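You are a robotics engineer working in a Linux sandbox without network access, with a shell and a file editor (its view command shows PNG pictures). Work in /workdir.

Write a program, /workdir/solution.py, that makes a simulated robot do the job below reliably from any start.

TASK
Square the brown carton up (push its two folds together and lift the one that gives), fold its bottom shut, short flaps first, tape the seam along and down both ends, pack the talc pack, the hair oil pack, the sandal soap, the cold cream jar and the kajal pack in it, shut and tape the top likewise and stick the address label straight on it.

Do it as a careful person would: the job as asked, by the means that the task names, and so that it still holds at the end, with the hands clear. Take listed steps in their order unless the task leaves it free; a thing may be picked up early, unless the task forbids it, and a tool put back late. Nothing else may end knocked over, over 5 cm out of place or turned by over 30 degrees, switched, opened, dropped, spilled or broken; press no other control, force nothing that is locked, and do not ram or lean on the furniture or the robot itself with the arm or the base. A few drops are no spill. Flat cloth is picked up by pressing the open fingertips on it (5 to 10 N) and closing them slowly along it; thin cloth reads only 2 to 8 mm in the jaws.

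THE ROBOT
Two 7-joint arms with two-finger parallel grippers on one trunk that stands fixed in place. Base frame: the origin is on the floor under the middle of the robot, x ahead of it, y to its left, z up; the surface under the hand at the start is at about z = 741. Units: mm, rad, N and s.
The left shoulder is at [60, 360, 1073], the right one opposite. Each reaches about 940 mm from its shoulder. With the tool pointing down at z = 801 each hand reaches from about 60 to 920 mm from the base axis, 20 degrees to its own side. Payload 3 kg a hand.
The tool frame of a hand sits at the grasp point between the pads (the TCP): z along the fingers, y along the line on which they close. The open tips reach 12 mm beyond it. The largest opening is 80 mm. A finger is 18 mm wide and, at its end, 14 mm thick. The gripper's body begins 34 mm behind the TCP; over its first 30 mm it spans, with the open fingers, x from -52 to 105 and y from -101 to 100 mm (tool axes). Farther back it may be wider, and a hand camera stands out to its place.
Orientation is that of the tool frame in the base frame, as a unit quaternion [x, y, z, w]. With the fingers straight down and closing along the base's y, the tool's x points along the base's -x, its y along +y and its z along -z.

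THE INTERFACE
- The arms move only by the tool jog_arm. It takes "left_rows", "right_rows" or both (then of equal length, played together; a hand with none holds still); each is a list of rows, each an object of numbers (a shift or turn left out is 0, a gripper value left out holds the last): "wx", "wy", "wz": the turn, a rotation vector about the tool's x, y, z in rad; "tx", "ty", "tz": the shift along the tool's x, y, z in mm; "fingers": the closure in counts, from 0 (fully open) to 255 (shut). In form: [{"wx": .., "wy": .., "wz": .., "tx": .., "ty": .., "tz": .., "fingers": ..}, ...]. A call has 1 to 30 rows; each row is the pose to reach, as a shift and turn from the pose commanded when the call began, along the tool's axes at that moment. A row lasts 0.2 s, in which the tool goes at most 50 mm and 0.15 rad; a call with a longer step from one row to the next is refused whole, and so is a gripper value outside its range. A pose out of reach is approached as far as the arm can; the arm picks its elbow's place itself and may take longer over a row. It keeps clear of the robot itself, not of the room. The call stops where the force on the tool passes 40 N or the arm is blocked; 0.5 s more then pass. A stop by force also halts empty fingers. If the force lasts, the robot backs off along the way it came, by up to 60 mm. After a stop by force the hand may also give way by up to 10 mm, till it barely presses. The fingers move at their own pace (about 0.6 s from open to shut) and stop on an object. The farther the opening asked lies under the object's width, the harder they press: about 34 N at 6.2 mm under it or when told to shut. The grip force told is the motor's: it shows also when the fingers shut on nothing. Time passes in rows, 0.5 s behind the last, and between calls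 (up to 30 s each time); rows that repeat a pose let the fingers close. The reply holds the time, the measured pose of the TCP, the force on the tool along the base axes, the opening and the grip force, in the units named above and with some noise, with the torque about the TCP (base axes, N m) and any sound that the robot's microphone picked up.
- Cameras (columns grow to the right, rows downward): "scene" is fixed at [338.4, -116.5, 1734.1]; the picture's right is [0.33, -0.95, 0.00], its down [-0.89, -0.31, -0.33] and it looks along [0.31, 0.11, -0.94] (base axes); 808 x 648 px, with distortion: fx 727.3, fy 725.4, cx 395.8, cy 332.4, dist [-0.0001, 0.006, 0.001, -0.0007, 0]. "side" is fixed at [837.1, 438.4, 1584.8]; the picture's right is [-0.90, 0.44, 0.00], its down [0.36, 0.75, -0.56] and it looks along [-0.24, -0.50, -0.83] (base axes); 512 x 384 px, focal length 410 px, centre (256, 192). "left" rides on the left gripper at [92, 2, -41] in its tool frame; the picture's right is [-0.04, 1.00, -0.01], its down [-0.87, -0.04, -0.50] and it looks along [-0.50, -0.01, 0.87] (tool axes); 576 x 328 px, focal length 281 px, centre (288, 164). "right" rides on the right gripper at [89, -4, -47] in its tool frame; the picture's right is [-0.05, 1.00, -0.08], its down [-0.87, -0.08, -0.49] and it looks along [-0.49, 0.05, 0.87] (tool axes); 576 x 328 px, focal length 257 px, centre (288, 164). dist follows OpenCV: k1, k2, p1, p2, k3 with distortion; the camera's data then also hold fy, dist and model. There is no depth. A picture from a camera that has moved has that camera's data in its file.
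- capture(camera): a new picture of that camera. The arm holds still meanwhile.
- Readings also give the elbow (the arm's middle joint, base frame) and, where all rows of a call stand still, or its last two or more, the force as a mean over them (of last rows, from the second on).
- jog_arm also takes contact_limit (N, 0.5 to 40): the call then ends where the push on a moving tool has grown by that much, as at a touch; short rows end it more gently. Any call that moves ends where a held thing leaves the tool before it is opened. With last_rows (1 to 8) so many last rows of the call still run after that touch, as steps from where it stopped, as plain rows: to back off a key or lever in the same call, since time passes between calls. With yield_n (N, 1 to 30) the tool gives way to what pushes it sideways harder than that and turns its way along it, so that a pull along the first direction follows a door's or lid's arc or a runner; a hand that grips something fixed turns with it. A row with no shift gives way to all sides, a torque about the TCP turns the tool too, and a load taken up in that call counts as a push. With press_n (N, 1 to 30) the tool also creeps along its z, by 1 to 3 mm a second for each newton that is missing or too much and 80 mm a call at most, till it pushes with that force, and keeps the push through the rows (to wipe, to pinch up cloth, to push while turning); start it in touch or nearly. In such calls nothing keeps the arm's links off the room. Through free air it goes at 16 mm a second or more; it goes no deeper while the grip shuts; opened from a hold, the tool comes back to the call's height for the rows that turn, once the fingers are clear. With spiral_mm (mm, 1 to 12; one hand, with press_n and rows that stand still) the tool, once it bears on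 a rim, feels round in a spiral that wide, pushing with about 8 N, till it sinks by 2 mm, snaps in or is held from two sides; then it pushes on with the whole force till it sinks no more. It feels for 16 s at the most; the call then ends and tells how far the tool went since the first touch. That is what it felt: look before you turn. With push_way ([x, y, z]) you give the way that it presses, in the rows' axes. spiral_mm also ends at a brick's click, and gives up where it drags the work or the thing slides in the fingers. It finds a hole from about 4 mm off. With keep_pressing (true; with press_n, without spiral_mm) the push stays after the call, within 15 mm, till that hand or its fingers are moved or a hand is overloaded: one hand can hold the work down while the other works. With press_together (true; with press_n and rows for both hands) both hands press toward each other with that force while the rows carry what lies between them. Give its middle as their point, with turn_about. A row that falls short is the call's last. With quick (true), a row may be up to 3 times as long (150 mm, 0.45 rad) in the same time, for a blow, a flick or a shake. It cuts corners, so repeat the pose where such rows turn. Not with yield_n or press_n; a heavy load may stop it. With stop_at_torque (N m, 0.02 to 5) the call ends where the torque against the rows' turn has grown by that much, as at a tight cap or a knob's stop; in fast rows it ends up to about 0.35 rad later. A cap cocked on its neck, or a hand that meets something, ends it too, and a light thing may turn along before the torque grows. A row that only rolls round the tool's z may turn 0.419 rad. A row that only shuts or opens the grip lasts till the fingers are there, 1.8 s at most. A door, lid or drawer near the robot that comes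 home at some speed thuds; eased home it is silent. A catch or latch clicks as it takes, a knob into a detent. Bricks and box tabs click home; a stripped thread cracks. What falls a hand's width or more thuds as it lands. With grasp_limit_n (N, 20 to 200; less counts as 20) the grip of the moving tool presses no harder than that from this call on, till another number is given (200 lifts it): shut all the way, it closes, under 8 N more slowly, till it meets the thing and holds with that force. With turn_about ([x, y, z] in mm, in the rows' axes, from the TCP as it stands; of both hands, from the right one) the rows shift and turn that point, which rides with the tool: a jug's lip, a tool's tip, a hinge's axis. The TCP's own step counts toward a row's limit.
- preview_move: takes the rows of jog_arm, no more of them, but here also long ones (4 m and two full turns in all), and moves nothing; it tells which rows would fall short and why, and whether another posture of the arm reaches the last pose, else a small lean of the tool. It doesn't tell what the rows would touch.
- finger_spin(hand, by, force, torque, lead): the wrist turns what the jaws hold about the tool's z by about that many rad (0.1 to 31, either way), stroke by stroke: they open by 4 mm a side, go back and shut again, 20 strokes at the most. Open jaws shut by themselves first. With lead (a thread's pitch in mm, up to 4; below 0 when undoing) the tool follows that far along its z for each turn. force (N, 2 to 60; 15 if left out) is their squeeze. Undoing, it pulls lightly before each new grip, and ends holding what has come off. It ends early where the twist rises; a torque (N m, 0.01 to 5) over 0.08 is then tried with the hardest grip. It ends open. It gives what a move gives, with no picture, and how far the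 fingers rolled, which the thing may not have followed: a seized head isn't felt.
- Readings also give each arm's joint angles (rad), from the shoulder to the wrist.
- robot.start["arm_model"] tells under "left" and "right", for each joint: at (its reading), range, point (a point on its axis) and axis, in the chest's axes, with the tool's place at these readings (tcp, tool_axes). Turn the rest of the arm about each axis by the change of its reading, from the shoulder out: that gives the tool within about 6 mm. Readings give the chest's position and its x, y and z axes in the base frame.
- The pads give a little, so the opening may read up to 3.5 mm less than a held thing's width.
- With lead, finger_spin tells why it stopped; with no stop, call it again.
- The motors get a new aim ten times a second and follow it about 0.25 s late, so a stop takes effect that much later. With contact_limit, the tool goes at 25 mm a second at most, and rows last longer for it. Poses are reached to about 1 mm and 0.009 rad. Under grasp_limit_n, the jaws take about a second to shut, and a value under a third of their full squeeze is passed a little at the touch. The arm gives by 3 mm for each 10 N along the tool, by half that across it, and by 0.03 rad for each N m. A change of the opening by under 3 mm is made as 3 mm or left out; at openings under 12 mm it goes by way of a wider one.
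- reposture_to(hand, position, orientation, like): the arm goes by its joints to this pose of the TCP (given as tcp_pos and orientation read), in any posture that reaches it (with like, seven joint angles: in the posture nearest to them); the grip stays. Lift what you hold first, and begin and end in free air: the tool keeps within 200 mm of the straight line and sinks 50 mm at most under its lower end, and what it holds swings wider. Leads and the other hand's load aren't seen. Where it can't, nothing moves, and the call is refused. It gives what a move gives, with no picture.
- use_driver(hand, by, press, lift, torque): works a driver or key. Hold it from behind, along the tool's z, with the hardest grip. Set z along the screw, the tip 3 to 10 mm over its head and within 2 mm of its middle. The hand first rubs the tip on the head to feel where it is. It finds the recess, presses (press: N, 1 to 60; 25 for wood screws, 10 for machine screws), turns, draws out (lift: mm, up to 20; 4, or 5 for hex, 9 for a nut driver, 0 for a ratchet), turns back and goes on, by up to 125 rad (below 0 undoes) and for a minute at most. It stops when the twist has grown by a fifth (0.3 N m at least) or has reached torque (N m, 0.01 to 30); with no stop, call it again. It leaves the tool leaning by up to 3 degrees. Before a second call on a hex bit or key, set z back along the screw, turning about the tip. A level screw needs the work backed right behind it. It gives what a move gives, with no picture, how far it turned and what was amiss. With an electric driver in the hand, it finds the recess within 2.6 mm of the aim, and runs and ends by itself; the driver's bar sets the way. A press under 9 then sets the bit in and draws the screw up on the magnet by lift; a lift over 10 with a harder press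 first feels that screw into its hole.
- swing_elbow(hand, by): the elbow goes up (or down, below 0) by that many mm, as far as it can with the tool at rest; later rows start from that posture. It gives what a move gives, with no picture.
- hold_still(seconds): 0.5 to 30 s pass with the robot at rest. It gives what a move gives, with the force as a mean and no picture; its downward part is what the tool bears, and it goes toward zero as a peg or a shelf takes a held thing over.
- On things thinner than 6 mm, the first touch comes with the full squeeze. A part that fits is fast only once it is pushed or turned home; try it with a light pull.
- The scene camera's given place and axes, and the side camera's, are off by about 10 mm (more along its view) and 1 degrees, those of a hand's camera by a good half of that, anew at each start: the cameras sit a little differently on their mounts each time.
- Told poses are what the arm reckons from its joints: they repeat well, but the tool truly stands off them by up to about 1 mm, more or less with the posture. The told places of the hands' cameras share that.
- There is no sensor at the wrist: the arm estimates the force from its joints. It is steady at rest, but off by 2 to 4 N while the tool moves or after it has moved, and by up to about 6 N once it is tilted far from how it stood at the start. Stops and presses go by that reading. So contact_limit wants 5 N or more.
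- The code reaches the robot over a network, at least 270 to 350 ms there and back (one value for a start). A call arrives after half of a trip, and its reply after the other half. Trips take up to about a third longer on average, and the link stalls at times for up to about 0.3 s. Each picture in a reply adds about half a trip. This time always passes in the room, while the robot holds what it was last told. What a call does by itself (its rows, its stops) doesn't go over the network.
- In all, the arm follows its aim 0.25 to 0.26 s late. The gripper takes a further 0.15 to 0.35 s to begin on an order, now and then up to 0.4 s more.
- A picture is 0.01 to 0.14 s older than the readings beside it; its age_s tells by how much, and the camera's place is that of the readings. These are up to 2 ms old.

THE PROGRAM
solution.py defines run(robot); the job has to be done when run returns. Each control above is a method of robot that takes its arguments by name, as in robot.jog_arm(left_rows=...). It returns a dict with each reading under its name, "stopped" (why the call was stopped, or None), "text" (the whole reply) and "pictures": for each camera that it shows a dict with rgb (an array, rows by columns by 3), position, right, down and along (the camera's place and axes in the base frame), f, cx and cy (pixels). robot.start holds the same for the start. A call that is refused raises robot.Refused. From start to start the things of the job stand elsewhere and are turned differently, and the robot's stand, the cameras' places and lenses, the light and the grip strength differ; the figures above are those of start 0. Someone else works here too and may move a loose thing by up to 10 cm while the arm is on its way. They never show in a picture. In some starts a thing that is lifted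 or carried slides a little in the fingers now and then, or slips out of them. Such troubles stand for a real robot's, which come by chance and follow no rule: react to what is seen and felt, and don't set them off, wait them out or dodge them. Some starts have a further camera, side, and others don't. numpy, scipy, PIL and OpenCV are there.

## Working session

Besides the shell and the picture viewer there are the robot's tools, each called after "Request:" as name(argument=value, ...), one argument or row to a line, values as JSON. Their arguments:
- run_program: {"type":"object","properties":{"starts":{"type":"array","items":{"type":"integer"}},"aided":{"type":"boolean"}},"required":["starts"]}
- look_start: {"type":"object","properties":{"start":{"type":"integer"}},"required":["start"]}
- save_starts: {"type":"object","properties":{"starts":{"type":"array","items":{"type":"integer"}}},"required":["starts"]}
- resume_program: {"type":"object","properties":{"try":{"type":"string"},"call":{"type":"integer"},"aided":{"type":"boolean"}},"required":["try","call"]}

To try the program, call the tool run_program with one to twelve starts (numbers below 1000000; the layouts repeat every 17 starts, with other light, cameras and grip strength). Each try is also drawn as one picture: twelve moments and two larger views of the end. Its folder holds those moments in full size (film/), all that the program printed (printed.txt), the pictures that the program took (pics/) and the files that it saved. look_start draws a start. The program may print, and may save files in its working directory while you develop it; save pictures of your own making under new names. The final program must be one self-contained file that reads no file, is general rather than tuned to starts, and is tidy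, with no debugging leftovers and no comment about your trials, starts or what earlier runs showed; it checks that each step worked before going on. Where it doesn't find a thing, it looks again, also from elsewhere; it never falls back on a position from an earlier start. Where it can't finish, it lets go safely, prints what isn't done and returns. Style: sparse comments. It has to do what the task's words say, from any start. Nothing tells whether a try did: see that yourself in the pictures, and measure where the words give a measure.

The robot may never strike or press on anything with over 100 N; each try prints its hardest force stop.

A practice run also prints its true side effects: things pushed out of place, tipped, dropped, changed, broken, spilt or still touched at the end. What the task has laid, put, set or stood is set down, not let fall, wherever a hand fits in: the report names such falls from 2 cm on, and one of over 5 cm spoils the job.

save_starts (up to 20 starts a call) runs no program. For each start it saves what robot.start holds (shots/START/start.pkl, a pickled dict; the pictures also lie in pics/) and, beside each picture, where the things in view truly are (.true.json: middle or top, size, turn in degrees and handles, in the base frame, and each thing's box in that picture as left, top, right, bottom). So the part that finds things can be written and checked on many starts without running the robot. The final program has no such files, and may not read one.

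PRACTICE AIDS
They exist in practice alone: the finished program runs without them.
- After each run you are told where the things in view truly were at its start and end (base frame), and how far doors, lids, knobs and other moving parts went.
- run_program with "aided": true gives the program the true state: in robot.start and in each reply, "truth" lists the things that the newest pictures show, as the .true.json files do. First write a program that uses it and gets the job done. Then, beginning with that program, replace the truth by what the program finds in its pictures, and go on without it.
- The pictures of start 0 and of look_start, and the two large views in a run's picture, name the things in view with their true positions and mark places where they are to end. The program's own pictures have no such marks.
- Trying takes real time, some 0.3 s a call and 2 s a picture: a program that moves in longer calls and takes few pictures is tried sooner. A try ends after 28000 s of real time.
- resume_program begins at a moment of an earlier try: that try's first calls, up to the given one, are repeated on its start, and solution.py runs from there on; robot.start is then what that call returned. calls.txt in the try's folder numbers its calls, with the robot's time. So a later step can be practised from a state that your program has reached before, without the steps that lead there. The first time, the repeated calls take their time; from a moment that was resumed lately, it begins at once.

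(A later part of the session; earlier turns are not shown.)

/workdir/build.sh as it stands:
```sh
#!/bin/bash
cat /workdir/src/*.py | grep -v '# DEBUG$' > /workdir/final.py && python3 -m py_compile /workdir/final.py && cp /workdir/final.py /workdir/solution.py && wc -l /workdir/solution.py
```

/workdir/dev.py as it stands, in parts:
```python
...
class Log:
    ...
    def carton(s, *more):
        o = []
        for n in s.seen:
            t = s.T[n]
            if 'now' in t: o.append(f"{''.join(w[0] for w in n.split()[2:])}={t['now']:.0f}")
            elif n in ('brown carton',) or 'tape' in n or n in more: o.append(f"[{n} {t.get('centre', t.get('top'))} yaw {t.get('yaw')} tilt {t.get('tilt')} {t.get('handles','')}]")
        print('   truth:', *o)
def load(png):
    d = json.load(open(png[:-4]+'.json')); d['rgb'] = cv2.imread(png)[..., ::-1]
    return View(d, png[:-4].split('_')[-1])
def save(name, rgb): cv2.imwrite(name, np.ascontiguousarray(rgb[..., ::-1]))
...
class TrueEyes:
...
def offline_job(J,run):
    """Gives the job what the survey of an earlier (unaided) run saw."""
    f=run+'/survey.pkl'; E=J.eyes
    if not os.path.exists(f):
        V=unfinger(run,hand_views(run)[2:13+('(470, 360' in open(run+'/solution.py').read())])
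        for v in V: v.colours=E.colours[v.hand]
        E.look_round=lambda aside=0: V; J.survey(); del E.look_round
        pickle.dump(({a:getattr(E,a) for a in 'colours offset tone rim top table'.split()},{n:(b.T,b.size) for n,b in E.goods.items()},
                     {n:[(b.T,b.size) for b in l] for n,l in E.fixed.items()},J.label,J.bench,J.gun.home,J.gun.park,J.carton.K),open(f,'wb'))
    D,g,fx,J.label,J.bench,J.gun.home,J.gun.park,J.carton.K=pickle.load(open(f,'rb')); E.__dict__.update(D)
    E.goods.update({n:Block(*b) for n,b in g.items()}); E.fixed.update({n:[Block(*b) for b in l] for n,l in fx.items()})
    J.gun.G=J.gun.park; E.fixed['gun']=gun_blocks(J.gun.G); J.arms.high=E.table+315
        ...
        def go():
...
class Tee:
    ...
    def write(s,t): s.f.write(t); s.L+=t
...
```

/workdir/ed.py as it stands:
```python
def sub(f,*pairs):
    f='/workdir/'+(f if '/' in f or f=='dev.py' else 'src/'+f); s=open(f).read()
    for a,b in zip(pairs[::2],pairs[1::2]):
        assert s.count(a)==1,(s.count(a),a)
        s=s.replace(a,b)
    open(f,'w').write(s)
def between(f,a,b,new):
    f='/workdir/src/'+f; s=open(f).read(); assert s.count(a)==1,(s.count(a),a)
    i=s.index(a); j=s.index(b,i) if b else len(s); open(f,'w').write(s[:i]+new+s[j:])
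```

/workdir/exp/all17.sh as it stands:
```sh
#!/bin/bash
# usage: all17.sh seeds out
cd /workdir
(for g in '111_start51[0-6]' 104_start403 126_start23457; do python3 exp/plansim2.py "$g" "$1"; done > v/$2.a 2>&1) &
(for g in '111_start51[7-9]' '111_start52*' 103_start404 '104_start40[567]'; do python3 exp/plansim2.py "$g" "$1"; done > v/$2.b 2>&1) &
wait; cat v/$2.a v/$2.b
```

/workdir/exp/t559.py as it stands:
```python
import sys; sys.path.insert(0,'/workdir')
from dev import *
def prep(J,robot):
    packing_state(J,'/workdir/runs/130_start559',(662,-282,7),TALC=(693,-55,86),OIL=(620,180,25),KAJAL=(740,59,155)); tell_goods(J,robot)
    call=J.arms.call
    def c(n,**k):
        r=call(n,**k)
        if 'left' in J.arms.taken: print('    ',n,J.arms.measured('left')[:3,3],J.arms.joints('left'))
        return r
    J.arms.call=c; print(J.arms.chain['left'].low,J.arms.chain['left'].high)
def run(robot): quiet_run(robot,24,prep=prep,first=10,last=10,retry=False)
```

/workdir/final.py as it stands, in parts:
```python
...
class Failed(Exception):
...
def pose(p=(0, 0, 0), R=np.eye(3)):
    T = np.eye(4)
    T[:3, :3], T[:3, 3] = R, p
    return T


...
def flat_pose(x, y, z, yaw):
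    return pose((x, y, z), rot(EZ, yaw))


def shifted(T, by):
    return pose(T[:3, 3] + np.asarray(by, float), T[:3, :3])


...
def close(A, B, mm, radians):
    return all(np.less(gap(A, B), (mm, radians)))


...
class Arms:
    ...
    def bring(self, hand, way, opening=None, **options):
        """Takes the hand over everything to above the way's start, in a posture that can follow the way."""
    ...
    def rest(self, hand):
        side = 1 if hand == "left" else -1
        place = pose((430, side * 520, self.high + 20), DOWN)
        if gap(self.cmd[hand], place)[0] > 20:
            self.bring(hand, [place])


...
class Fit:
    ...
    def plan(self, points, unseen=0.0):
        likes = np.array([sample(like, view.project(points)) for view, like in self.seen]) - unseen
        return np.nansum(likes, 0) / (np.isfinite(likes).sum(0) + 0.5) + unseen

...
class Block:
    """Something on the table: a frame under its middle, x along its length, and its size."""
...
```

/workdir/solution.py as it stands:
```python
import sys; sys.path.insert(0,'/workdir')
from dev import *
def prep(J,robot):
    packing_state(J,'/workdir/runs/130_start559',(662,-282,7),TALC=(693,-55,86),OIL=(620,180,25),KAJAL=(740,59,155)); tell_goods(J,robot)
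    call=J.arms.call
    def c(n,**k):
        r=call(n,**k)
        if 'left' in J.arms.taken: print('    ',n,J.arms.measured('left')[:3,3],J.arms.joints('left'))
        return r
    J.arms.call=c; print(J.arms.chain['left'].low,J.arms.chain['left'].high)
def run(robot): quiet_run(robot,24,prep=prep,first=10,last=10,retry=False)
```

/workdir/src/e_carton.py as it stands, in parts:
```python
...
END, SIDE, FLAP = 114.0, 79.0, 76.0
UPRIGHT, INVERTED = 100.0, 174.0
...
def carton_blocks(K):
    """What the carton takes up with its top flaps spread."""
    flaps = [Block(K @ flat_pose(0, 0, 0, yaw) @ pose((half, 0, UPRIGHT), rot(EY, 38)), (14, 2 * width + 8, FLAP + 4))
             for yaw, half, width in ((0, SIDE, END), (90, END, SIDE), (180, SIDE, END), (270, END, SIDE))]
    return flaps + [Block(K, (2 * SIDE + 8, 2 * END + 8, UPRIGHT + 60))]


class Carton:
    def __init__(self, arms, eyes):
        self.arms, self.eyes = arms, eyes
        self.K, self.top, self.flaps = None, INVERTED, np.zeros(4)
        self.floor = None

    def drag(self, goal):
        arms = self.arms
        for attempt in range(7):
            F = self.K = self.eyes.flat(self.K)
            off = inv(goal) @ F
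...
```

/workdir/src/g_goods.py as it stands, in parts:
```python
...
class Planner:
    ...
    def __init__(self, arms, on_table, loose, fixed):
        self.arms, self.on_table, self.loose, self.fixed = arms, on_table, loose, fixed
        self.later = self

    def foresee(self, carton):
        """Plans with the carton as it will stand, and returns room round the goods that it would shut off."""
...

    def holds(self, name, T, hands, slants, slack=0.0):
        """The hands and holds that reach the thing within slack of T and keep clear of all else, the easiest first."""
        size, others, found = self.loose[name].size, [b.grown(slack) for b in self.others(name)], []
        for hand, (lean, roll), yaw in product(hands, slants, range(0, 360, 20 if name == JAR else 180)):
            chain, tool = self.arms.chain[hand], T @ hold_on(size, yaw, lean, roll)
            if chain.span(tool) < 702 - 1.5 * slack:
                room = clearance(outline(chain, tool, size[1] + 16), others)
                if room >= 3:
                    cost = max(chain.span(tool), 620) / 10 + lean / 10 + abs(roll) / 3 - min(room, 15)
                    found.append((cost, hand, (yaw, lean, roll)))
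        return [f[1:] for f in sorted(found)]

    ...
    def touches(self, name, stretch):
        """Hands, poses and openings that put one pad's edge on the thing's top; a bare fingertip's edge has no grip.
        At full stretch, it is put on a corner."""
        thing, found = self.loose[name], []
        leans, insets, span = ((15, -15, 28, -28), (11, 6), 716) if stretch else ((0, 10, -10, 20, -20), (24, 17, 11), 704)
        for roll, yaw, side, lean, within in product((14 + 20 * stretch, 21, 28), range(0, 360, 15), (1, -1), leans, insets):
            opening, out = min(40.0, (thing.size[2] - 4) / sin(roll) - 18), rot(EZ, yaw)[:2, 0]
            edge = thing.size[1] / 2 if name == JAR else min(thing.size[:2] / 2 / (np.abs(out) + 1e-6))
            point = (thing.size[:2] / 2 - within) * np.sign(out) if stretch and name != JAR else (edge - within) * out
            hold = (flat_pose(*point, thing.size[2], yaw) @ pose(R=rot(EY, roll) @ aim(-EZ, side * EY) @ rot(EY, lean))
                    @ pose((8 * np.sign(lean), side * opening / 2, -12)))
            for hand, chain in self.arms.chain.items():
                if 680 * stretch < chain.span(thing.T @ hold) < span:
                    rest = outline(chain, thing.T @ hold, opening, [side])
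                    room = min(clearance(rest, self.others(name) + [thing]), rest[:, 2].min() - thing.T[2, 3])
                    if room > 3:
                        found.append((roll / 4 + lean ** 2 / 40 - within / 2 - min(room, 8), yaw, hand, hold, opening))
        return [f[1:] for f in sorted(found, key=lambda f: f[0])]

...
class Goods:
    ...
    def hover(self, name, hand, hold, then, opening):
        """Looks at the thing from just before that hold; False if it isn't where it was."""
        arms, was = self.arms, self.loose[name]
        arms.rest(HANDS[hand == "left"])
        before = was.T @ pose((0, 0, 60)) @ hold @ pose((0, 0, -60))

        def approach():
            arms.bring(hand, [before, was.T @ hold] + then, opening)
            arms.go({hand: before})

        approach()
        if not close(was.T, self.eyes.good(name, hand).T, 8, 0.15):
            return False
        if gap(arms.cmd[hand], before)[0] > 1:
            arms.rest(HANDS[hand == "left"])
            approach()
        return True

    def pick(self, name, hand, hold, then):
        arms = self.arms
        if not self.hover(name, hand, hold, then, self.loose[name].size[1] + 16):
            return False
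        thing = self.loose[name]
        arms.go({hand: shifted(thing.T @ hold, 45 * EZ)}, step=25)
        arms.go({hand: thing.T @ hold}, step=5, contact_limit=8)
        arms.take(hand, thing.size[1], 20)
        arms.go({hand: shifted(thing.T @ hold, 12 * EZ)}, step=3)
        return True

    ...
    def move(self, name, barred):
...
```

Request:
resume_program(
  try="130_start559",
  call=370,
  aided=true,
)

```text
start 559: the program ran to its end; ended at 862 s after 10 calls; force stops 0; side effects: parcel talc is still touched; picture: runs/131_start559/film.png
truly, at the start (base frame, mm): brown carton middle [790.0, -258.0, 749.0], turned -116.0 degrees; talc pack middle [838.0, -14.0, 762.0], turned -93.0 degrees; brown carton inside top [752.0, -240.0, 826.0], turned -116.0 degrees; hair oil pack middle [698.0, -21.0, 765.0], turned 0.0 degrees; sandal soap middle [735.0, 184.0, 760.0], turned 83.0 degrees; cold cream jar middle [642.0, 89.0, 765.0], turned 98.0 degrees; kajal pack middle [659.0, -151.0, 757.0], turned 79.0 degrees; address label middle [865.0, 118.0, 822.0], turned -98.0 degrees; brown carton back bottom flap middle [647.0, -356.0, 758.0], turned to 0.0 degrees (shut 90.0, open 0.0); brown carton right bottom flap middle [635.0, -389.0, 751.0], turned to -0.0 degrees (shut 90.0, open 0.0); label feeder middle [890.0, 114.0, 785.0], turned -98.0 degrees; brown carton front bottom flap middle [713.0, -221.0, 749.0], turned to 0.0 degrees (shut 90.0, open 0.0); brown carton back wall middle [725.0, -393.0, 758.0], turned to 178.0 degrees (shut 90.0, open 0.0); brown carton left bottom flap middle [731.0, -191.0, 755.0], turned to 0.0 degrees (shut 90.0, open 0.0); brown carton left wall middle [806.0, -227.0, 755.0],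 turned to 2.0 degrees (shut 90.0, open 0.0); brown carton back top flap middle [803.0, -431.0, 758.0], turned to 0.0 degrees (shut 90.0, open 0.0)
truly, at the end (base frame, mm): brown carton middle [738.0, -273.0, 797.0], turned -83.0 degrees; talc pack middle [698.0, -40.0, 900.0], turned -28.0 degrees; brown carton inside top [662.0, -282.0, 755.0], turned -83.0 degrees; hair oil pack middle [620.0, 180.0, 765.0], turned 25.0 degrees; sandal soap middle [735.0, 184.0, 760.0], turned 83.0 degrees; cold cream jar middle [642.0, 89.0, 765.0], turned 98.0 degrees; kajal pack middle [740.0, 59.0, 757.0], turned 155.0 degrees; address label middle [865.0, 118.0, 822.0], turned -98.0 degrees; brown carton left top flap middle [646.0, -154.0, 875.0], turned to -29.1 degrees (shut 90.0, open 0.0); brown carton left wall middle [648.0, -172.0, 797.0], turned to 89.2 degrees (shut 90.0, open 0.0); brown carton front top flap middle [760.0, -270.0, 876.0], turned to -34.9 degrees (shut 90.0, open 0.0); brown carton left bottom flap middle [654.0, -210.0, 753.0], turned to 89.8 degrees (shut 90.0, open 0.0); label feeder middle [890.0, 114.0, 785.0], turned -98.0 degrees; brown carton front bottom flap middle [700.0, -278.0, 749.0], turned to 90.1 degrees (shut 90.0, open 0.0); brown carton back top flap middle [564.0, -296.0, 876.0], turned to -35.8 degrees (shut 90.0, open 0.0); brown carton back wall middle [586.0, -293.0, 797.0], turned to 90.8 degrees (shut 90.0, open 0.0)
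truly, parts that move: brown carton back bottom flap turns from 90 (shut) to 0 (open) degrees: 0 at the start, 0 to 90.3 on the way, 90.1 at the end; brown carton right bottom flap turns from 90 (shut) to 0 (open) degrees: -0 at the start, -0 to 103.3 on the way, 89.8 at the end; brown carton front bottom flap turns from 90 (shut) to 0 (open) degrees: 0 at the start, 0 to 90.3 on the way, 90.1 at the end; brown carton back wall turns from 90 (shut) to 0 (open) degrees: 178 at the start, 47.9 to 178 on the way, 90.8 at the end; brown carton left bottom flap turns from 90 (shut) to 0 (open) degrees: 0 at the start, 0 to 101.3 on the way, 89.8 at the end; brown carton left wall turns from 90 (shut) to 0 (open) degrees: 2 at the start, 2 to 132.1 on the way, 89.2 at the end; brown carton back top flap turns from 90 (shut) to 0 (open) degrees: 0 at the start, -35.9 to 1.6 on the way, -35.8 at the end; brown carton left top flap turns from 90 (shut) to 0 (open) degrees: 0 at the start, -34.2 to 0 on the way, -29.1 at the end
   [0] see hair oil pack 697 -21 1 [105  35  35] q93 e(-14.8 -214.9 -24.5)
   [0] see sandal soap 735 185 84 [75 49 26] q100 e(0.6 0.2 0.6)
   [0] see cold cream jar 642 89 0 [50 46 35] q97 e(0.2 0.2 -0.0)
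   [0] see kajal pack 661 -152 79 [80 26 20] q76 e(-17.6 224.4 -76.4)
   [0] see flat carton 757 -326 -26 [0] q94 e(12.8 20.4 -32.9) dz-1.9
[-2.9 -1.7 -2.9  0.6 -2.9 -0.6 -3.6] [2.9 1.7 2.9 3.  2.9 3.1 2.1]
== 10 pack the talc pack [0] 829s real 0
shift talc pack left span 637 z [-0.05, -0.69, -0.72] x [-0.05, -0.72, 0.69] from [693.0, -55.0, 747.0, 86.0] to [700.0, -40.0, 747.0, 155.0]
   [5] see talc pack 692 -56 86 [102  51  29] q100 e(-0.4 0.4 -0.4)
     jog_arm [691.7 -66.8 786.1] [ 0.7  1.  -0.3  1.4  1.4  0.9  1.1]
  [10] 862.1 jog_arm  L [708.2 -44.9 912.8] F[ 1.  -0.5  0.5] w49.7  left hand out of reach, approached as far as the arm can: row 21 (row 21: joint 7 at its end (1 is at the shoulder); short by 2.0 m
     jog_arm [708.2 -44.9 912.8] [ 1.2  0.9 -0.7  1.6  1.6  0.2  2.1]
   !! job:191 job:125 goods:225 goods:200 goods:190 v:290 goods:169 arms:119
Traceback (most recent call last):
  File "/workdir/dev.py", line 290, in g
    print(f.__name__,n,hand,'span',round(A.chain[hand].span(H)),'z',r(H[:3,2],2),'x',r(H[:3,0],2),'from',r(place_of(t.T)),'to',r(place_of(p[-1]))); f(n,hand,hold,*p)
                                                                                                                                                    ~^^^^^^^^^^^^^^^^
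  File "/workdir/src/g_goods.py", line 169, in shift
    arms.go({hand: [way[0] @ hold, way[-1] @ down]}, step=20, turn=0.09)
    ~~~~~~~^^^^^^^^^^^^^^^^^^^^^^^^^^^^^^^^^^^^^^^^^^^^^^^^^^^^^^^^^^^^^
  File "/workdir/src/b_arms.py", line 119, in go
    raise Failed("a move was stopped: " + why)
dev.Failed: a move was stopped: out of reach
ERR Failed('a move was stopped: out of reach')
```

```bash
cd /workdir && python3 - <<'EOF'
from ed import *
sub('src/g_goods.py',
'''        self.later = self

''','''        self.later, self.tried = self, []

''',
'''    def holds(self, name, T, hands, slants, slack=0.0):''','''    def doubt(self, tool):
        """Puts a pose last that has already been tried without the thing moving."""
        return 60 * sum(np.abs(tool - T).max() < 8 and close(tool, T, 8, 0.1) for T in self.tried)

    def holds(self, name, T, hands, slants, slack=0.0):''',
'''abs(roll) / 3 - min(room, 15)
''','''abs(roll) / 3 - min(room, 15) + self.doubt(tool)
''',
'''                        found.append((roll / 4 + lean ** 2 / 40 - within / 2 - min(room, 8), yaw, hand, hold, opening))''',
'''                        cost = roll / 4 + lean ** 2 / 40 - within / 2 - min(room, 8) + self.doubt(thing.T @ hold)
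                        found.append((cost, yaw, hand, hold, opening))''',
'''            arms.rest(HANDS[hand == "left"])
            approach()
        return True''','''            arms.rest(HANDS[hand == "left"])
            approach()
        self.plan.tried.append(self.loose[name].T @ hold)
        return True''',
'''        arms.go({hand: thing.T @ hold}, step=5, contact_limit=8)
''','''        if arms.move({hand: thing.T @ hold}, step=5, contact_limit=8):
            if gap(arms.cmd[hand], thing.T @ hold)[0] > 3:
                raise Failed(f"the {hand} hand is stopped short of the {name}")
            arms.go({hand: shifted(arms.cmd[hand], EZ)})
''',
'''            arms.go({hand: [way[0] @ hold, way[-1] @ down]}, step=20, turn=0.09)
''','''            if arms.move({hand: [way[0] @ hold, way[-1] @ down]}, step=20, turn=0.09):
                arms.bring(hand, [spot @ down], step=20, turn=0.09)
''')
between('e_carton.py','''    flaps = [Block(K @ flat_pose(0, 0, 0, yaw)''','''

class Carton''','''    return [Block(K, (2 * SIDE + x, 2 * END + y, UPRIGHT + 66)) for x, y in ((104, 8), (8, 104))]
''')
EOF
sed -i 's/np.abs(tool - T).max() < 8 and close(tool, T, 8, 0.1)/close(tool, T, 8, 0.1)/' src/g_goods.py; sed -n 1,42p src/e_carton.py; time exp/all17.sh '[0,1,10,11,12,13,14]' p3 | tr ';' '\n' | cut -c1-250 | tr '\n' ';'
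```

```text
# ---------------------------------------------------------------- the carton
# A carton's frame lies on the table under its middle, y along its length. Lying, its opening faces along x.

END, SIDE, FLAP = 114.0, 79.0, 76.0
UPRIGHT, INVERTED = 100.0, 174.0
FLAT, SQUARED = 4.0, 55.0
ACROSS = flat_pose(0, 0, 0, -90)


def fences(K, half, z, tilt, roll=0.0, x=0.0):
    """Both hands with their open fingertips against two opposite walls; tilt is from level, for each or both."""
    return {h: K @ pose((x, 0, z), rot(EY, roll)) @ pose((0, s * half, 0), rot(EX, s * t) @ aim(-s * EY, EZ))
            @ pose((-7, 0, -12)) for (h, s), t in zip(SIDES, np.broadcast_to(tilt, 2))}


def fold_pushers(F, left, right, lean):
    """Both hands with a fingertip's edge at (y, z) in the flat carton's frame."""
    return {"left": F @ pose((0, *left), rot(EX, -lean) @ aim(-EZ, EY)) @ pose((9, 0, -12)),
            "right": F @ pose((0, *right), rot(EX, 14) @ DOWN) @ pose((0, 30, -12))}


def beside_folds(F, z):
    return fold_pushers(F, (196, z), (-196, z + 2), 11)


def flap_axes(outward, angle):
    """Along a flap from its crease, and out of its outer face; 0 is upright, 90 shut."""
    return EZ * cos(angle) - outward * sin(angle), outward * cos(angle) + EZ * sin(angle)


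def tip_reach(R, normal):
    return 9 * abs(normal @ R[:, 0]) + 7 * abs(normal @ R[:, 1])


def carton_blocks(K):
    """What the carton takes up with its top flaps spread."""
    return [Block(K, (2 * SIDE + x, 2 * END + y, UPRIGHT + 66)) for x, y in ((104, 8), (8, 104))]


class Carton:
510 1 1s; 510 1 1s; 510 2 2s; 510 1 2s; 510 1 1s; 510 2 2s; 510 1 1s; 511 8 12s; 511 7 13s; 511 8 15s; 511 7 9s; 511 8 24s; 511 5 8s; 511 9 21s; 512 5 4s; 512 5 4s; 512 5 4s; 512 5 4s; 512 5 4s; 512 4 4s; 512 5 3s; 513 4 3s; 513 3 3s; 513 3 3s; 513 3 4s; 513 4 7s; 513 3 3s; 513 4 3s; 514 4 3s; 514 4 3s; 514 5 4s; 514 4 4s; 514 5 4s; 514 4 3s; 514 3 3s; 515 6 4s; 515 5 4s; 515 6 5s; 515 5 4s; 515 5 4s; 515 6 5s; 515 6 5s; 516 2 2s; 516 2 2s; 516 2 3s; 516 2 2s; 516 2 2s; 516 2 2s; 516 2 3s; 403 6 5s; 403 6 5s; 403 5 5s; 403 6 7s; 403 6 5s; 403 6 5s; 403 5 5s; 23457 8 15s; 23457 7 17s; 23457 7 17s; 23457 7 13s; 23457 8 17s; 23457 9 19s; 23457 7 13s; 517 3 11s; 517 3 10s; 517 3 4s; 517 3 5s; 517 3 11s; 517 4 7s; 517 4 4s; 518 4 3s; 518 4 3s; 518 3 2s; 518 8 11 | Sl:talc>680,20 Sl:oil>560,240 | ok ok ok Sl:cream>660,200 ok M:kajal>892,-5 HAUL FAIL no hand gets at the kajal pack 3s [892.  -5.]119;518 4 4s; 518 4 4s; 518 4 3s; 519 6 6s; 519 5 4s; 519 6 7s; 519 4 4s; 519 6 7s; 519 6 9s; 519 5 5s; 520 4 16s; 520 4 15s; 520 5 16s; 520 4 15s; 520 4 13s; 520 4 12s; 520 3 13s; 521 4 4s; 521 5 5s; 521 4 3s; 521 6 5s; 521 5 6s; 521 4 4s; 521 5 5s; 404 4 5s; 404 3 5s; 404 4 6s; 404 4 6s; 404 3 5s; 404 3 5s; 404 4 6s; 405 7 13s; 405 7 13s; 405 14 10 | Sr:oil>640,20 M:talc>891,-66 Sr:sandal>600,200 Dr:talc>826,-66 Sl:oil>700,260 Dl:kajal>660,-1 Sl:kajal>820,260 Sl:cream>700,200 Sr:talc>640,20 | ok Dl:oil>730,279 Sl:oil>640,100 ok ok Sl:cream>660,200 ok Sl:kajal>660,200 ok 29s;405 7 13s; 405 7 16s; 405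 7 13s; 405 7 13s; 406 5 4s; 406 6 7s; 406 6 8s; 406 7 10s; 406 5 4s; 406 5 8s; 406 5 6s; 407 3 4s; 407 4 3s; 407 3 5s; 407 4 5s; 407 3 5s; 407 3 5s; 407 3 5s; ;
real	8m2.795s
user	14m25.211s
sys	0m0.703s
```

```bash
cd /workdir && python3 - <<'EOF'
from ed import *
sub('src/e_carton.py','''    return [Block(K, (2 * SIDE + x, 2 * END + y, UPRIGHT + 66)) for x, y in ((104, 8), (8, 104))]
''','''    parts = ((0, 8, 8, UPRIGHT), (UPRIGHT, 104, 8, 66), (UPRIGHT, 8, 104, 66))
    return [Block(shifted(K, z * EZ), (2 * SIDE + x, 2 * END + y, height)) for z, x, y, height in parts]
''')
EOF
cat exp/ends.py; python3 exp/ends.py 130; for s in 553 554 558 560 612348; do echo $s; grep -n capture runs/130_start$s/calls.txt | wc -l; done
```

```text
import sys,glob,json,re,os
import numpy as np
from PIL import Image, ImageDraw
rows=[]
for d in sorted(glob.glob('runs/%s_start*'%sys.argv[1])):
    f=sorted(glob.glob(d+'/film/*.png'))[-1]
    im=Image.open(f).convert('RGB'); a=np.asarray(im).astype(int)
    f0=sorted(glob.glob(d+'/film/*.png'))[0]
    rows.append((d,im,Image.open(f0).convert('RGB')))
W=404;H=324
out=Image.new('RGB',(W*4,H*((len(rows)+3)//4)))
for i,(d,im,im0) in enumerate(rows):
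    t=Image.blend(im,im0,0.25).resize((W,H)); ImageDraw.Draw(t).text((3,3),d[-8:],fill='yellow')
    out.paste(t,(W*(i%4),H*(i//4)))
out.save('v/a.png')
553
88
554
75
558
87
560
78
612348
71
```

Request:
resume_program(
  try="130_start559",
  call=370,
  aided=true,
)

```text
start 559: the program ran to its end; ended at 894 s after 28 calls; force stops 0; side effects: none; picture: runs/132_start559/film.png
truly, at the start (base frame, mm): brown carton middle [790.0, -258.0, 749.0], turned -116.0 degrees; talc pack middle [838.0, -14.0, 762.0], turned -93.0 degrees; brown carton inside top [752.0, -240.0, 826.0], turned -116.0 degrees; hair oil pack middle [698.0, -21.0, 765.0], turned 0.0 degrees; sandal soap middle [735.0, 184.0, 760.0], turned 83.0 degrees; cold cream jar middle [642.0, 89.0, 765.0], turned 98.0 degrees; kajal pack middle [659.0, -151.0, 757.0], turned 79.0 degrees; address label middle [865.0, 118.0, 822.0], turned -98.0 degrees; brown carton back bottom flap middle [647.0, -356.0, 758.0], turned to 0.0 degrees (shut 90.0, open 0.0); brown carton right bottom flap middle [635.0, -389.0, 751.0], turned to -0.0 degrees (shut 90.0, open 0.0); label feeder middle [890.0, 114.0, 785.0], turned -98.0 degrees; brown carton front bottom flap middle [713.0, -221.0, 749.0], turned to 0.0 degrees (shut 90.0, open 0.0); brown carton back wall middle [725.0, -393.0, 758.0], turned to 178.0 degrees (shut 90.0, open 0.0); brown carton left bottom flap middle [731.0, -191.0, 755.0], turned to 0.0 degrees (shut 90.0, open 0.0); brown carton left wall middle [806.0, -227.0, 755.0], turned to 2.0 degrees (shut 90.0, open 0.0); brown carton back top flap middle [803.0, -431.0, 758.0], turned to 0.0 degrees (shut 90.0, open 0.0)
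truly, at the end (base frame, mm): brown carton middle [738.0, -273.0, 797.0], turned -83.0 degrees; talc pack middle [676.0, -332.0, 769.0], turned 8.0 degrees; brown carton inside top [662.0, -282.0, 755.0], turned -83.0 degrees; hair oil pack middle [620.0, 180.0, 765.0], turned 25.0 degrees; sandal soap middle [735.0, 184.0, 760.0], turned 83.0 degrees; cold cream jar middle [642.0, 89.0, 765.0], turned 98.0 degrees; kajal pack middle [740.0, 59.0, 757.0], turned 155.0 degrees; address label middle [865.0, 118.0, 822.0], turned -98.0 degrees; brown carton front top flap middle [760.0, -270.0, 876.0], turned to -34.9 degrees (shut 90.0, open 0.0); brown carton right top flap middle [678.0, -415.0, 873.0], turned to -33.9 degrees (shut 90.0, open 0.0); brown carton back top flap middle [564.0, -296.0, 876.0], turned to -35.8 degrees (shut 90.0, open 0.0); brown carton left top flap middle [646.0, -154.0, 875.0], turned to -29.1 degrees (shut 90.0, open 0.0); brown carton right wall middle [675.0, -394.0, 797.0], turned to 89.2 degrees (shut 90.0, open 0.0); brown carton back wall middle [586.0, -293.0, 797.0], turned to 90.8 degrees (shut 90.0, open 0.0); brown carton left wall middle [648.0, -172.0, 797.0], turned to 89.2 degrees (shut 90.0, open 0.0); brown carton right bottom flap middle [670.0, -356.0, 753.0], turned to 89.8 degrees (shut 90.0, open 0.0)
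truly, parts that move: brown carton back bottom flap turns from 90 (shut) to 0 (open) degrees: 0 at the start, 0 to 90.1 on the way, 90.1 at the end; brown carton right bottom flap turns from 90 (shut) to 0 (open) degrees: -0 at the start, -0 to 89.8 on the way, 89.8 at the end; brown carton front bottom flap turns from 90 (shut) to 0 (open) degrees: 0 at the start, 0 to 90.1 on the way, 90.1 at the end; brown carton back wall turns from 90 (shut) to 0 (open) degrees: 178 at the start, 90.8 to 178 on the way, 90.8 at the end; brown carton left bottom flap turns from 90 (shut) to 0 (open) degrees: 0 at the start, 0 to 89.8 on the way, 89.8 at the end; brown carton left wall turns from 90 (shut) to 0 (open) degrees: 2 at the start, 2 to 89.2 on the way, 89.2 at the end; brown carton back top flap turns from 90 (shut) to 0 (open) degrees: 0 at the start, -35.8 to 0 on the way, -35.8 at the end; brown carton right top flap turns from 90 (shut) to 0 (open) degrees: -34 at the start, -34 to -33.9 on the way, -33.9 at the end
[-2.9 -1.7 -2.9  0.6 -2.9 -0.6 -3.6] [2.9 1.7 2.9 3.  2.9 3.1 2.1]
== 10 pack the talc pack [0] 829s real 0
draw talc pack left span 604 z [0.2, -0.14, -0.97] x [0.56, 0.83, 0.0] from [693.0, -55.0, 747.0, 86.0] to [680.0, -7.0, 747.0, 86.0]
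   [4] see talc pack 692 -56 86 [103  51  29] q100 e(-0.1 0.0 -0.4)
  [6] 845.1 jog_arm  L [670.4 -39.1 783.5] F[ 0.3 -0.9  1.6] w40.0 STOP stopped in row 18 (left hand): touch
   drawn to [680.1  -6.7]
   [9] see talc pack 682 -10 85 [102  51  29] q100 e(0.2 -0.2 0.3)
   [14] see talc pack 682 -10 85 [103  52  29] q100 e(-0.2 0.2 0.4)
   [23] see carton 660 -282 8 [100   0 -34 -35 -35 -35] q100 e(-1.5 1.1 0.7) a89 bt-36 ft-35 lt-29 rt-34
   placed talc pack 0 [ 1.3  1.2 -1.3]
END 893.7 51
```

View /workdir/v/a.png

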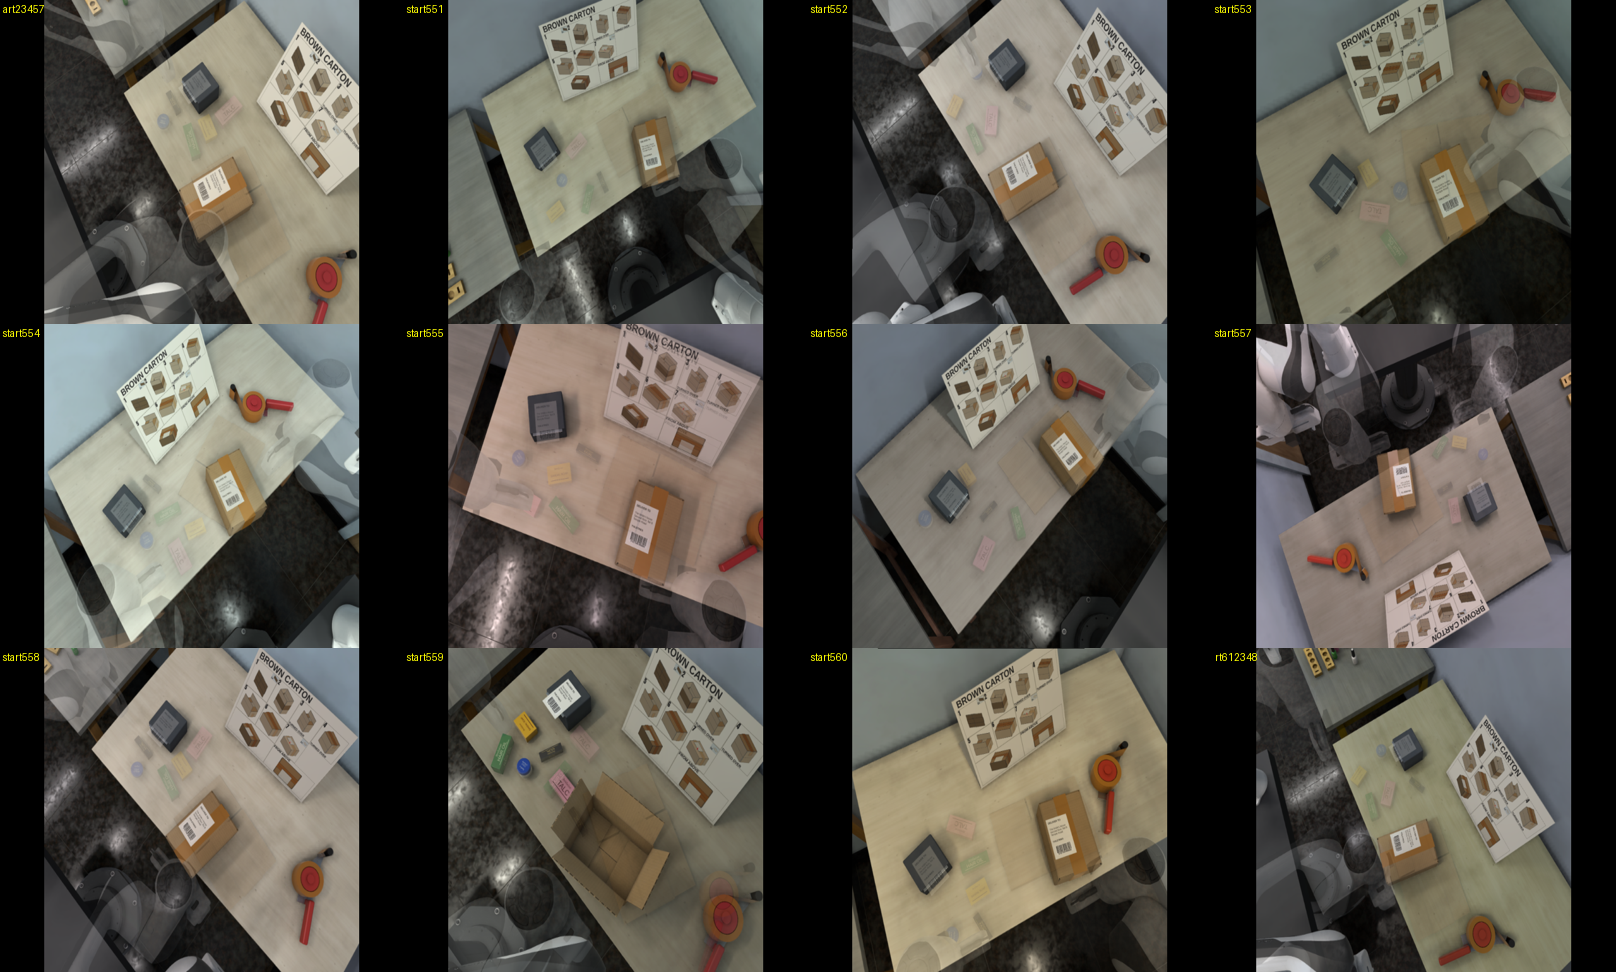

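```bash
cd /workdir && cat > exp/inside.py <<'EOF'
"""The last picture from over the open carton (the last good is in the hand). usage: run starts..."""
import sys,glob,json,numpy as np
from PIL import Image, ImageDraw
ims=[]
for s in sys.argv[2:]:
    fs=[]
    for f in sorted(glob.glob(f'runs/{sys.argv[1]}_start{s}/pics/*_right.json')):
        d=json.load(open(f)); p=d['position']
        if 690<p[0]<790 and -400<p[1]<-170 and 990<p[2]<1080 and d['along'][2]<-0.85 and int(f.split('/')[-1].split('_')[0])>250: fs.append(f[:-4]+'png')
    im=Image.open(fs[-1]).convert('RGB').crop((88,0,488,328)); ImageDraw.Draw(im).text((3,3),f'{s} {len(fs)} '+fs[-1][-13:],fill='yellow'); ims.append(np.asarray(im))
ims+=[0*ims[0]]*(-len(ims)%3)
Image.fromarray(np.vstack([np.hstack(ims[i:i+3]) for i in range(0,len(ims),3)])).save('v/b.png')
EOF
python3 exp/inside.py 130 553 554 558 560 612348
```

```text
(no output)
```

View /workdir/v/b.png

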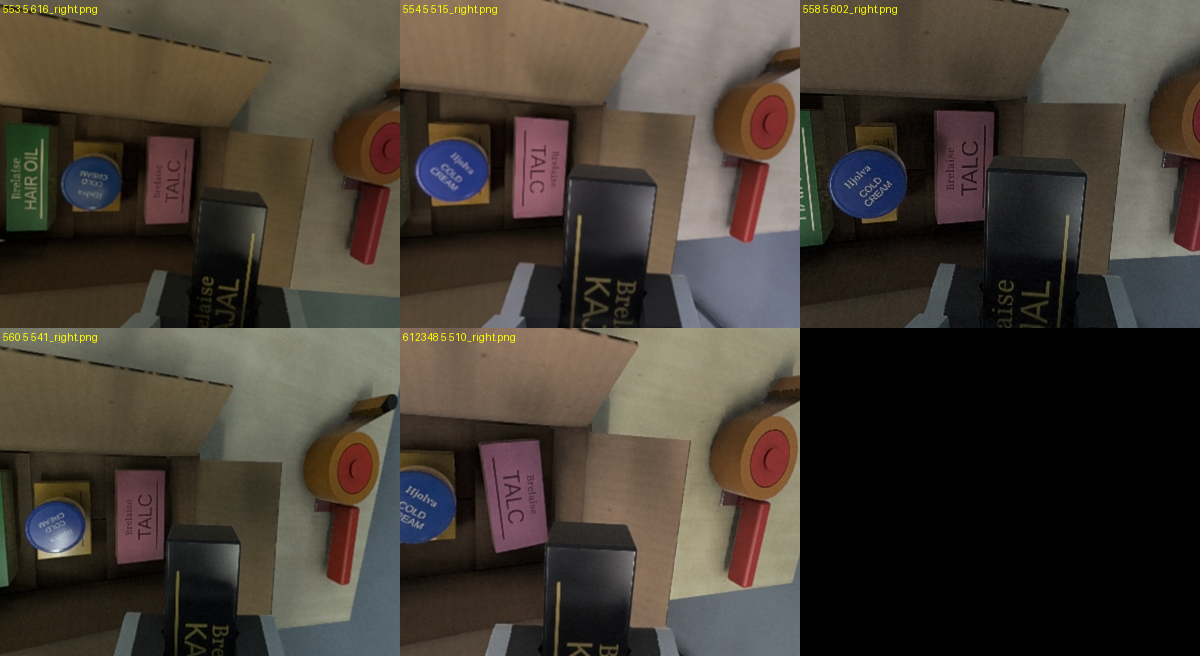

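```bash
cd /workdir && python3 - <<'EOF'
s=open('exp/t559.py').read()
s=s.replace("    call=J.arms.call\n","""    K=J.carton.K; J.eyes.fixed['carton']=[Block(K @ flat_pose(0, 0, 0, yaw) @ pose((half, 0, UPRIGHT), rot(EY, 38)), (14, 2 * width + 8, FLAP + 4)) for yaw, half, width in ((0, SIDE, END), (90, END, SIDE), (180, SIDE, END), (270, END, SIDE))]+[Block(K, (2 * SIDE + 8, 2 * END + 8, UPRIGHT + 60))]
    call=J.arms.call\n""").replace('24,prep','16,prep')
open('solution.py','w').write(s)
EOF
```

```text
(no output)
```

Request:
resume_program(
  try="130_start559",
  call=370,
  aided=true,
)

```text
start 559: the program ran to its end; ended at 919 s after 39 calls; force stops 0; side effects: none; picture: runs/133_start559/film.png
truly, at the start (base frame, mm): brown carton middle [790.0, -258.0, 749.0], turned -116.0 degrees; talc pack middle [838.0, -14.0, 762.0], turned -93.0 degrees; brown carton inside top [752.0, -240.0, 826.0], turned -116.0 degrees; hair oil pack middle [698.0, -21.0, 765.0], turned 0.0 degrees; sandal soap middle [735.0, 184.0, 760.0], turned 83.0 degrees; cold cream jar middle [642.0, 89.0, 765.0], turned 98.0 degrees; kajal pack middle [659.0, -151.0, 757.0], turned 79.0 degrees; address label middle [865.0, 118.0, 822.0], turned -98.0 degrees; brown carton back bottom flap middle [647.0, -356.0, 758.0], turned to 0.0 degrees (shut 90.0, open 0.0); brown carton right bottom flap middle [635.0, -389.0, 751.0], turned to -0.0 degrees (shut 90.0, open 0.0); label feeder middle [890.0, 114.0, 785.0], turned -98.0 degrees; brown carton front bottom flap middle [713.0, -221.0, 749.0], turned to 0.0 degrees (shut 90.0, open 0.0); brown carton back wall middle [725.0, -393.0, 758.0], turned to 178.0 degrees (shut 90.0, open 0.0);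 brown carton left bottom flap middle [731.0, -191.0, 755.0], turned to 0.0 degrees (shut 90.0, open 0.0); brown carton left wall middle [806.0, -227.0, 755.0], turned to 2.0 degrees (shut 90.0, open 0.0); brown carton back top flap middle [803.0, -431.0, 758.0], turned to 0.0 degrees (shut 90.0, open 0.0)
truly, at the end (base frame, mm): brown carton middle [738.0, -273.0, 797.0], turned -83.0 degrees; talc pack middle [674.0, -329.0, 769.0], turned 9.0 degrees; brown carton inside top [662.0, -282.0, 755.0], turned -83.0 degrees; hair oil pack middle [620.0, 180.0, 765.0], turned 25.0 degrees; sandal soap middle [735.0, 184.0, 760.0], turned 83.0 degrees; cold cream jar middle [642.0, 89.0, 765.0], turned 98.0 degrees; kajal pack middle [740.0, 59.0, 757.0], turned 155.0 degrees; address label middle [865.0, 118.0, 822.0], turned -98.0 degrees; brown carton front top flap middle [760.0, -271.0, 876.0], turned to -34.9 degrees (shut 90.0, open 0.0); brown carton right top flap middle [678.0, -415.0, 873.0], turned to -34.0 degrees (shut 90.0, open 0.0); brown carton back top flap middle [564.0, -296.0, 876.0], turned to -35.8 degrees (shut 90.0, open 0.0); brown carton left top flap middle [646.0, -154.0, 875.0], turned to -29.1 degrees (shut 90.0, open 0.0); brown carton right wall middle [675.0, -394.0, 797.0], turned to 89.2 degrees (shut 90.0, open 0.0); brown carton back wall middle [586.0, -293.0, 797.0], turned to 90.8 degrees (shut 90.0, open 0.0); brown carton left wall middle [648.0, -172.0, 797.0], turned to 89.2 degrees (shut 90.0, open 0.0); brown carton right bottom flap middle [670.0, -356.0, 753.0], turned to 89.8 degrees (shut 90.0, open 0.0)
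truly, parts that move: brown carton back bottom flap turns from 90 (shut) to 0 (open) degrees: 0 at the start, 0 to 90.1 on the way, 90.1 at the end; brown carton right bottom flap turns from 90 (shut) to 0 (open) degrees: -0 at the start, -0 to 89.8 on the way, 89.8 at the end; brown carton front bottom flap turns from 90 (shut) to 0 (open) degrees: 0 at the start, 0 to 90.1 on the way, 90.1 at the end; brown carton back wall turns from 90 (shut) to 0 (open) degrees: 178 at the start, 90.8 to 178 on the way, 90.8 at the end; brown carton left bottom flap turns from 90 (shut) to 0 (open) degrees: 0 at the start, 0 to 89.8 on the way, 89.8 at the end; brown carton left wall turns from 90 (shut) to 0 (open) degrees: 2 at the start, 2 to 89.2 on the way, 89.2 at the end; brown carton back top flap turns from 90 (shut) to 0 (open) degrees: 0 at the start, -35.8 to 0 on the way, -35.8 at the end; brown carton right top flap turns from 90 (shut) to 0 (open) degrees: -34 at the start, -34 to -34 on the way, -34 at the end
shift talc pack left span 637 z [-0.05, -0.69, -0.72] x [-0.05, -0.72, 0.69] from [693.0, -55.0, 747.0, 86.0] to [700.0, -40.0, 747.0, 155.0]
   [5] see talc pack 692 -56 86 [103  51  29] q100 e(-0.5 0.3 -0.4)
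     jog_arm [691.3 -66.5 786.8] [ 0.7  1.  -0.3  1.4  1.4  0.9  1.1]
  [10] 855.0 jog_arm  L [707.8 -44.1 911.7] F[1.8 0.5 0.3] w49.7  left hand out of reach, approached as far as the arm can: row 21 (row 21: joint 7 at its end (1 is at the shoulder); short by 2.0 mm a
     jog_arm [707.8 -44.1 911.7] [ 1.2  0.9 -0.6  1.6  1.6  0.2  2.1]
  [11] 856.1 jog_arm  L [707.5 -43.3 917. ] F[ 0.8  0.2 -0.5] w49.7  left hand out of reach, approached as far as the arm can: row 1 (row 1: joint 7 at its end (1 is at the shoulder); short by 13.0 mm
     jog_arm [707.5 -43.3 917. ] [ 1.2  0.8 -0.6  1.6  1.6  0.2  2.1]
     reposture_to [ 694.1  -34.8 1029.7] [ 1.2  0.5 -0.6  1.8  0.7  0.2 -0.4]
     reposture_to [ 680.7  -26.7 1062.4] [ 1.   0.4 -0.4  2.   0.1  0.1 -3.1]
     jog_arm [ 680.6  -26.7 1062.1] [ 1.   0.4 -0.4  2.   0.1  0.1 -3.1]
     jog_arm [709.8 -45.2 791. ] [ 0.7  1.  -0.2  1.7  0.1 -0.3 -3. ]
     jog_arm [709.9 -44.8 775.1] [ 0.7  1.  -0.2  1.7  0.1 -0.3 -2.9]
   [25] see talc pack 700 -41 155 [103  52  30] q100 e(0.7 -0.5 -0.2)
   [33] see carton 659 -282 8 [100   0 -34 -35 -35 -34] q100 e(-2.4 0.9 0.9) a89 bt-36 ft-35 lt-29 rt-34
   placed talc pack 0 [-1.   0.9 -0.1]
END 919.3 79
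```

```bash
cd /workdir && ls -d runs/13* | tail -4 && grep -n -A3 'if arms.move({hand: \[way\[0\] @ hold' src/g_goods.py && python3 - <<'EOF'
from ed import *
s=open('src/g_goods.py').read()
if 'arms.go({hand: way[0] @ hold}' not in s:
    sub('src/g_goods.py','''                arms.bring(hand, [spot @ down], step=20, turn=0.09)
''','''                arms.go({hand: way[0] @ hold}, step=20, turn=0.09)
                arms.bring(hand, [spot @ down], step=20, turn=0.09)
''')
EOF
./build.sh && cp solution.py v/final_134.py && diff v/final_130.py solution.py
```

```text
runs/130_start612348
runs/131_start559
runs/132_start559
runs/133_start559
178:            if arms.move({hand: [way[0] @ hold, way[-1] @ down]}, step=20, turn=0.09):
179-                arms.bring(hand, [spot @ down], step=20, turn=0.09)
180-            arms.set_down(hand, spot @ down)
181-            self.loose[name] = Block(spot, thing.size)
1878 /workdir/solution.py
674,676c674,675
<     flaps = [Block(K @ flat_pose(0, 0, 0, yaw) @ pose((half, 0, UPRIGHT), rot(EY, 38)), (14, 2 * width + 8, FLAP + 4))
<              for yaw, half, width in ((0, SIDE, END), (90, END, SIDE), (180, SIDE, END), (270, END, SIDE))]
<     return flaps + [Block(K, (2 * SIDE + 8, 2 * END + 8, UPRIGHT + 60))]
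---
>     parts = ((0, 8, 8, UPRIGHT), (UPRIGHT, 104, 8, 66), (UPRIGHT, 8, 104, 66))
>     return [Block(shifted(K, z * EZ), (2 * SIDE + x, 2 * END + y, height)) for z, x, y, height in parts]
1134c1133
<         self.later = self
---
>         self.later, self.tried = self, []
1148a1148,1151
>     def doubt(self, tool):
>         """Puts a pose last that has already been tried without the thing moving."""
>         return 60 * sum(close(tool, T, 8, 0.1) for T in self.tried)
> 
1157c1160
<                     cost = max(chain.span(tool), 620) / 10 + lean / 10 + abs(roll) / 3 - min(room, 15)
---
>                     cost = max(chain.span(tool), 620) / 10 + lean / 10 + abs(roll) / 3 - min(room, 15) + self.doubt(tool)
1213c1216,1217
<                         found.append((roll / 4 + lean ** 2 / 40 - within / 2 - min(room, 8), yaw, hand, hold, opening))
---
>                         cost = roll / 4 + lean ** 2 / 40 - within / 2 - min(room, 8) + self.doubt(thing.T @ hold)
>                         found.append((cost, yaw, hand, hold, opening))
1257a1262
>         self.plan.tried.append(self.loose[name].T @ hold)
1266c1271,1274
<         arms.go({hand: thing.T @ hold}, step=5, contact_limit=8)
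---
>         if arms.move({hand: thing.T @ hold}, step=5, contact_limit=8):
>             if gap(arms.cmd[hand], thing.T @ hold)[0] > 3:
>                 raise Failed(f"the {hand} hand is stopped short of the {name}")
>             arms.go({hand: shifted(arms.cmd[hand], EZ)})
1280c1288,1290
<             arms.go({hand: [way[0] @ hold, way[-1] @ down]}, step=20, turn=0.09)
---
>             if arms.move({hand: [way[0] @ hold, way[-1] @ down]}, step=20, turn=0.09):
>                 arms.go({hand: way[0] @ hold}, step=20, turn=0.09)
>                 arms.bring(hand, [spot @ down], step=20, turn=0.09)
```

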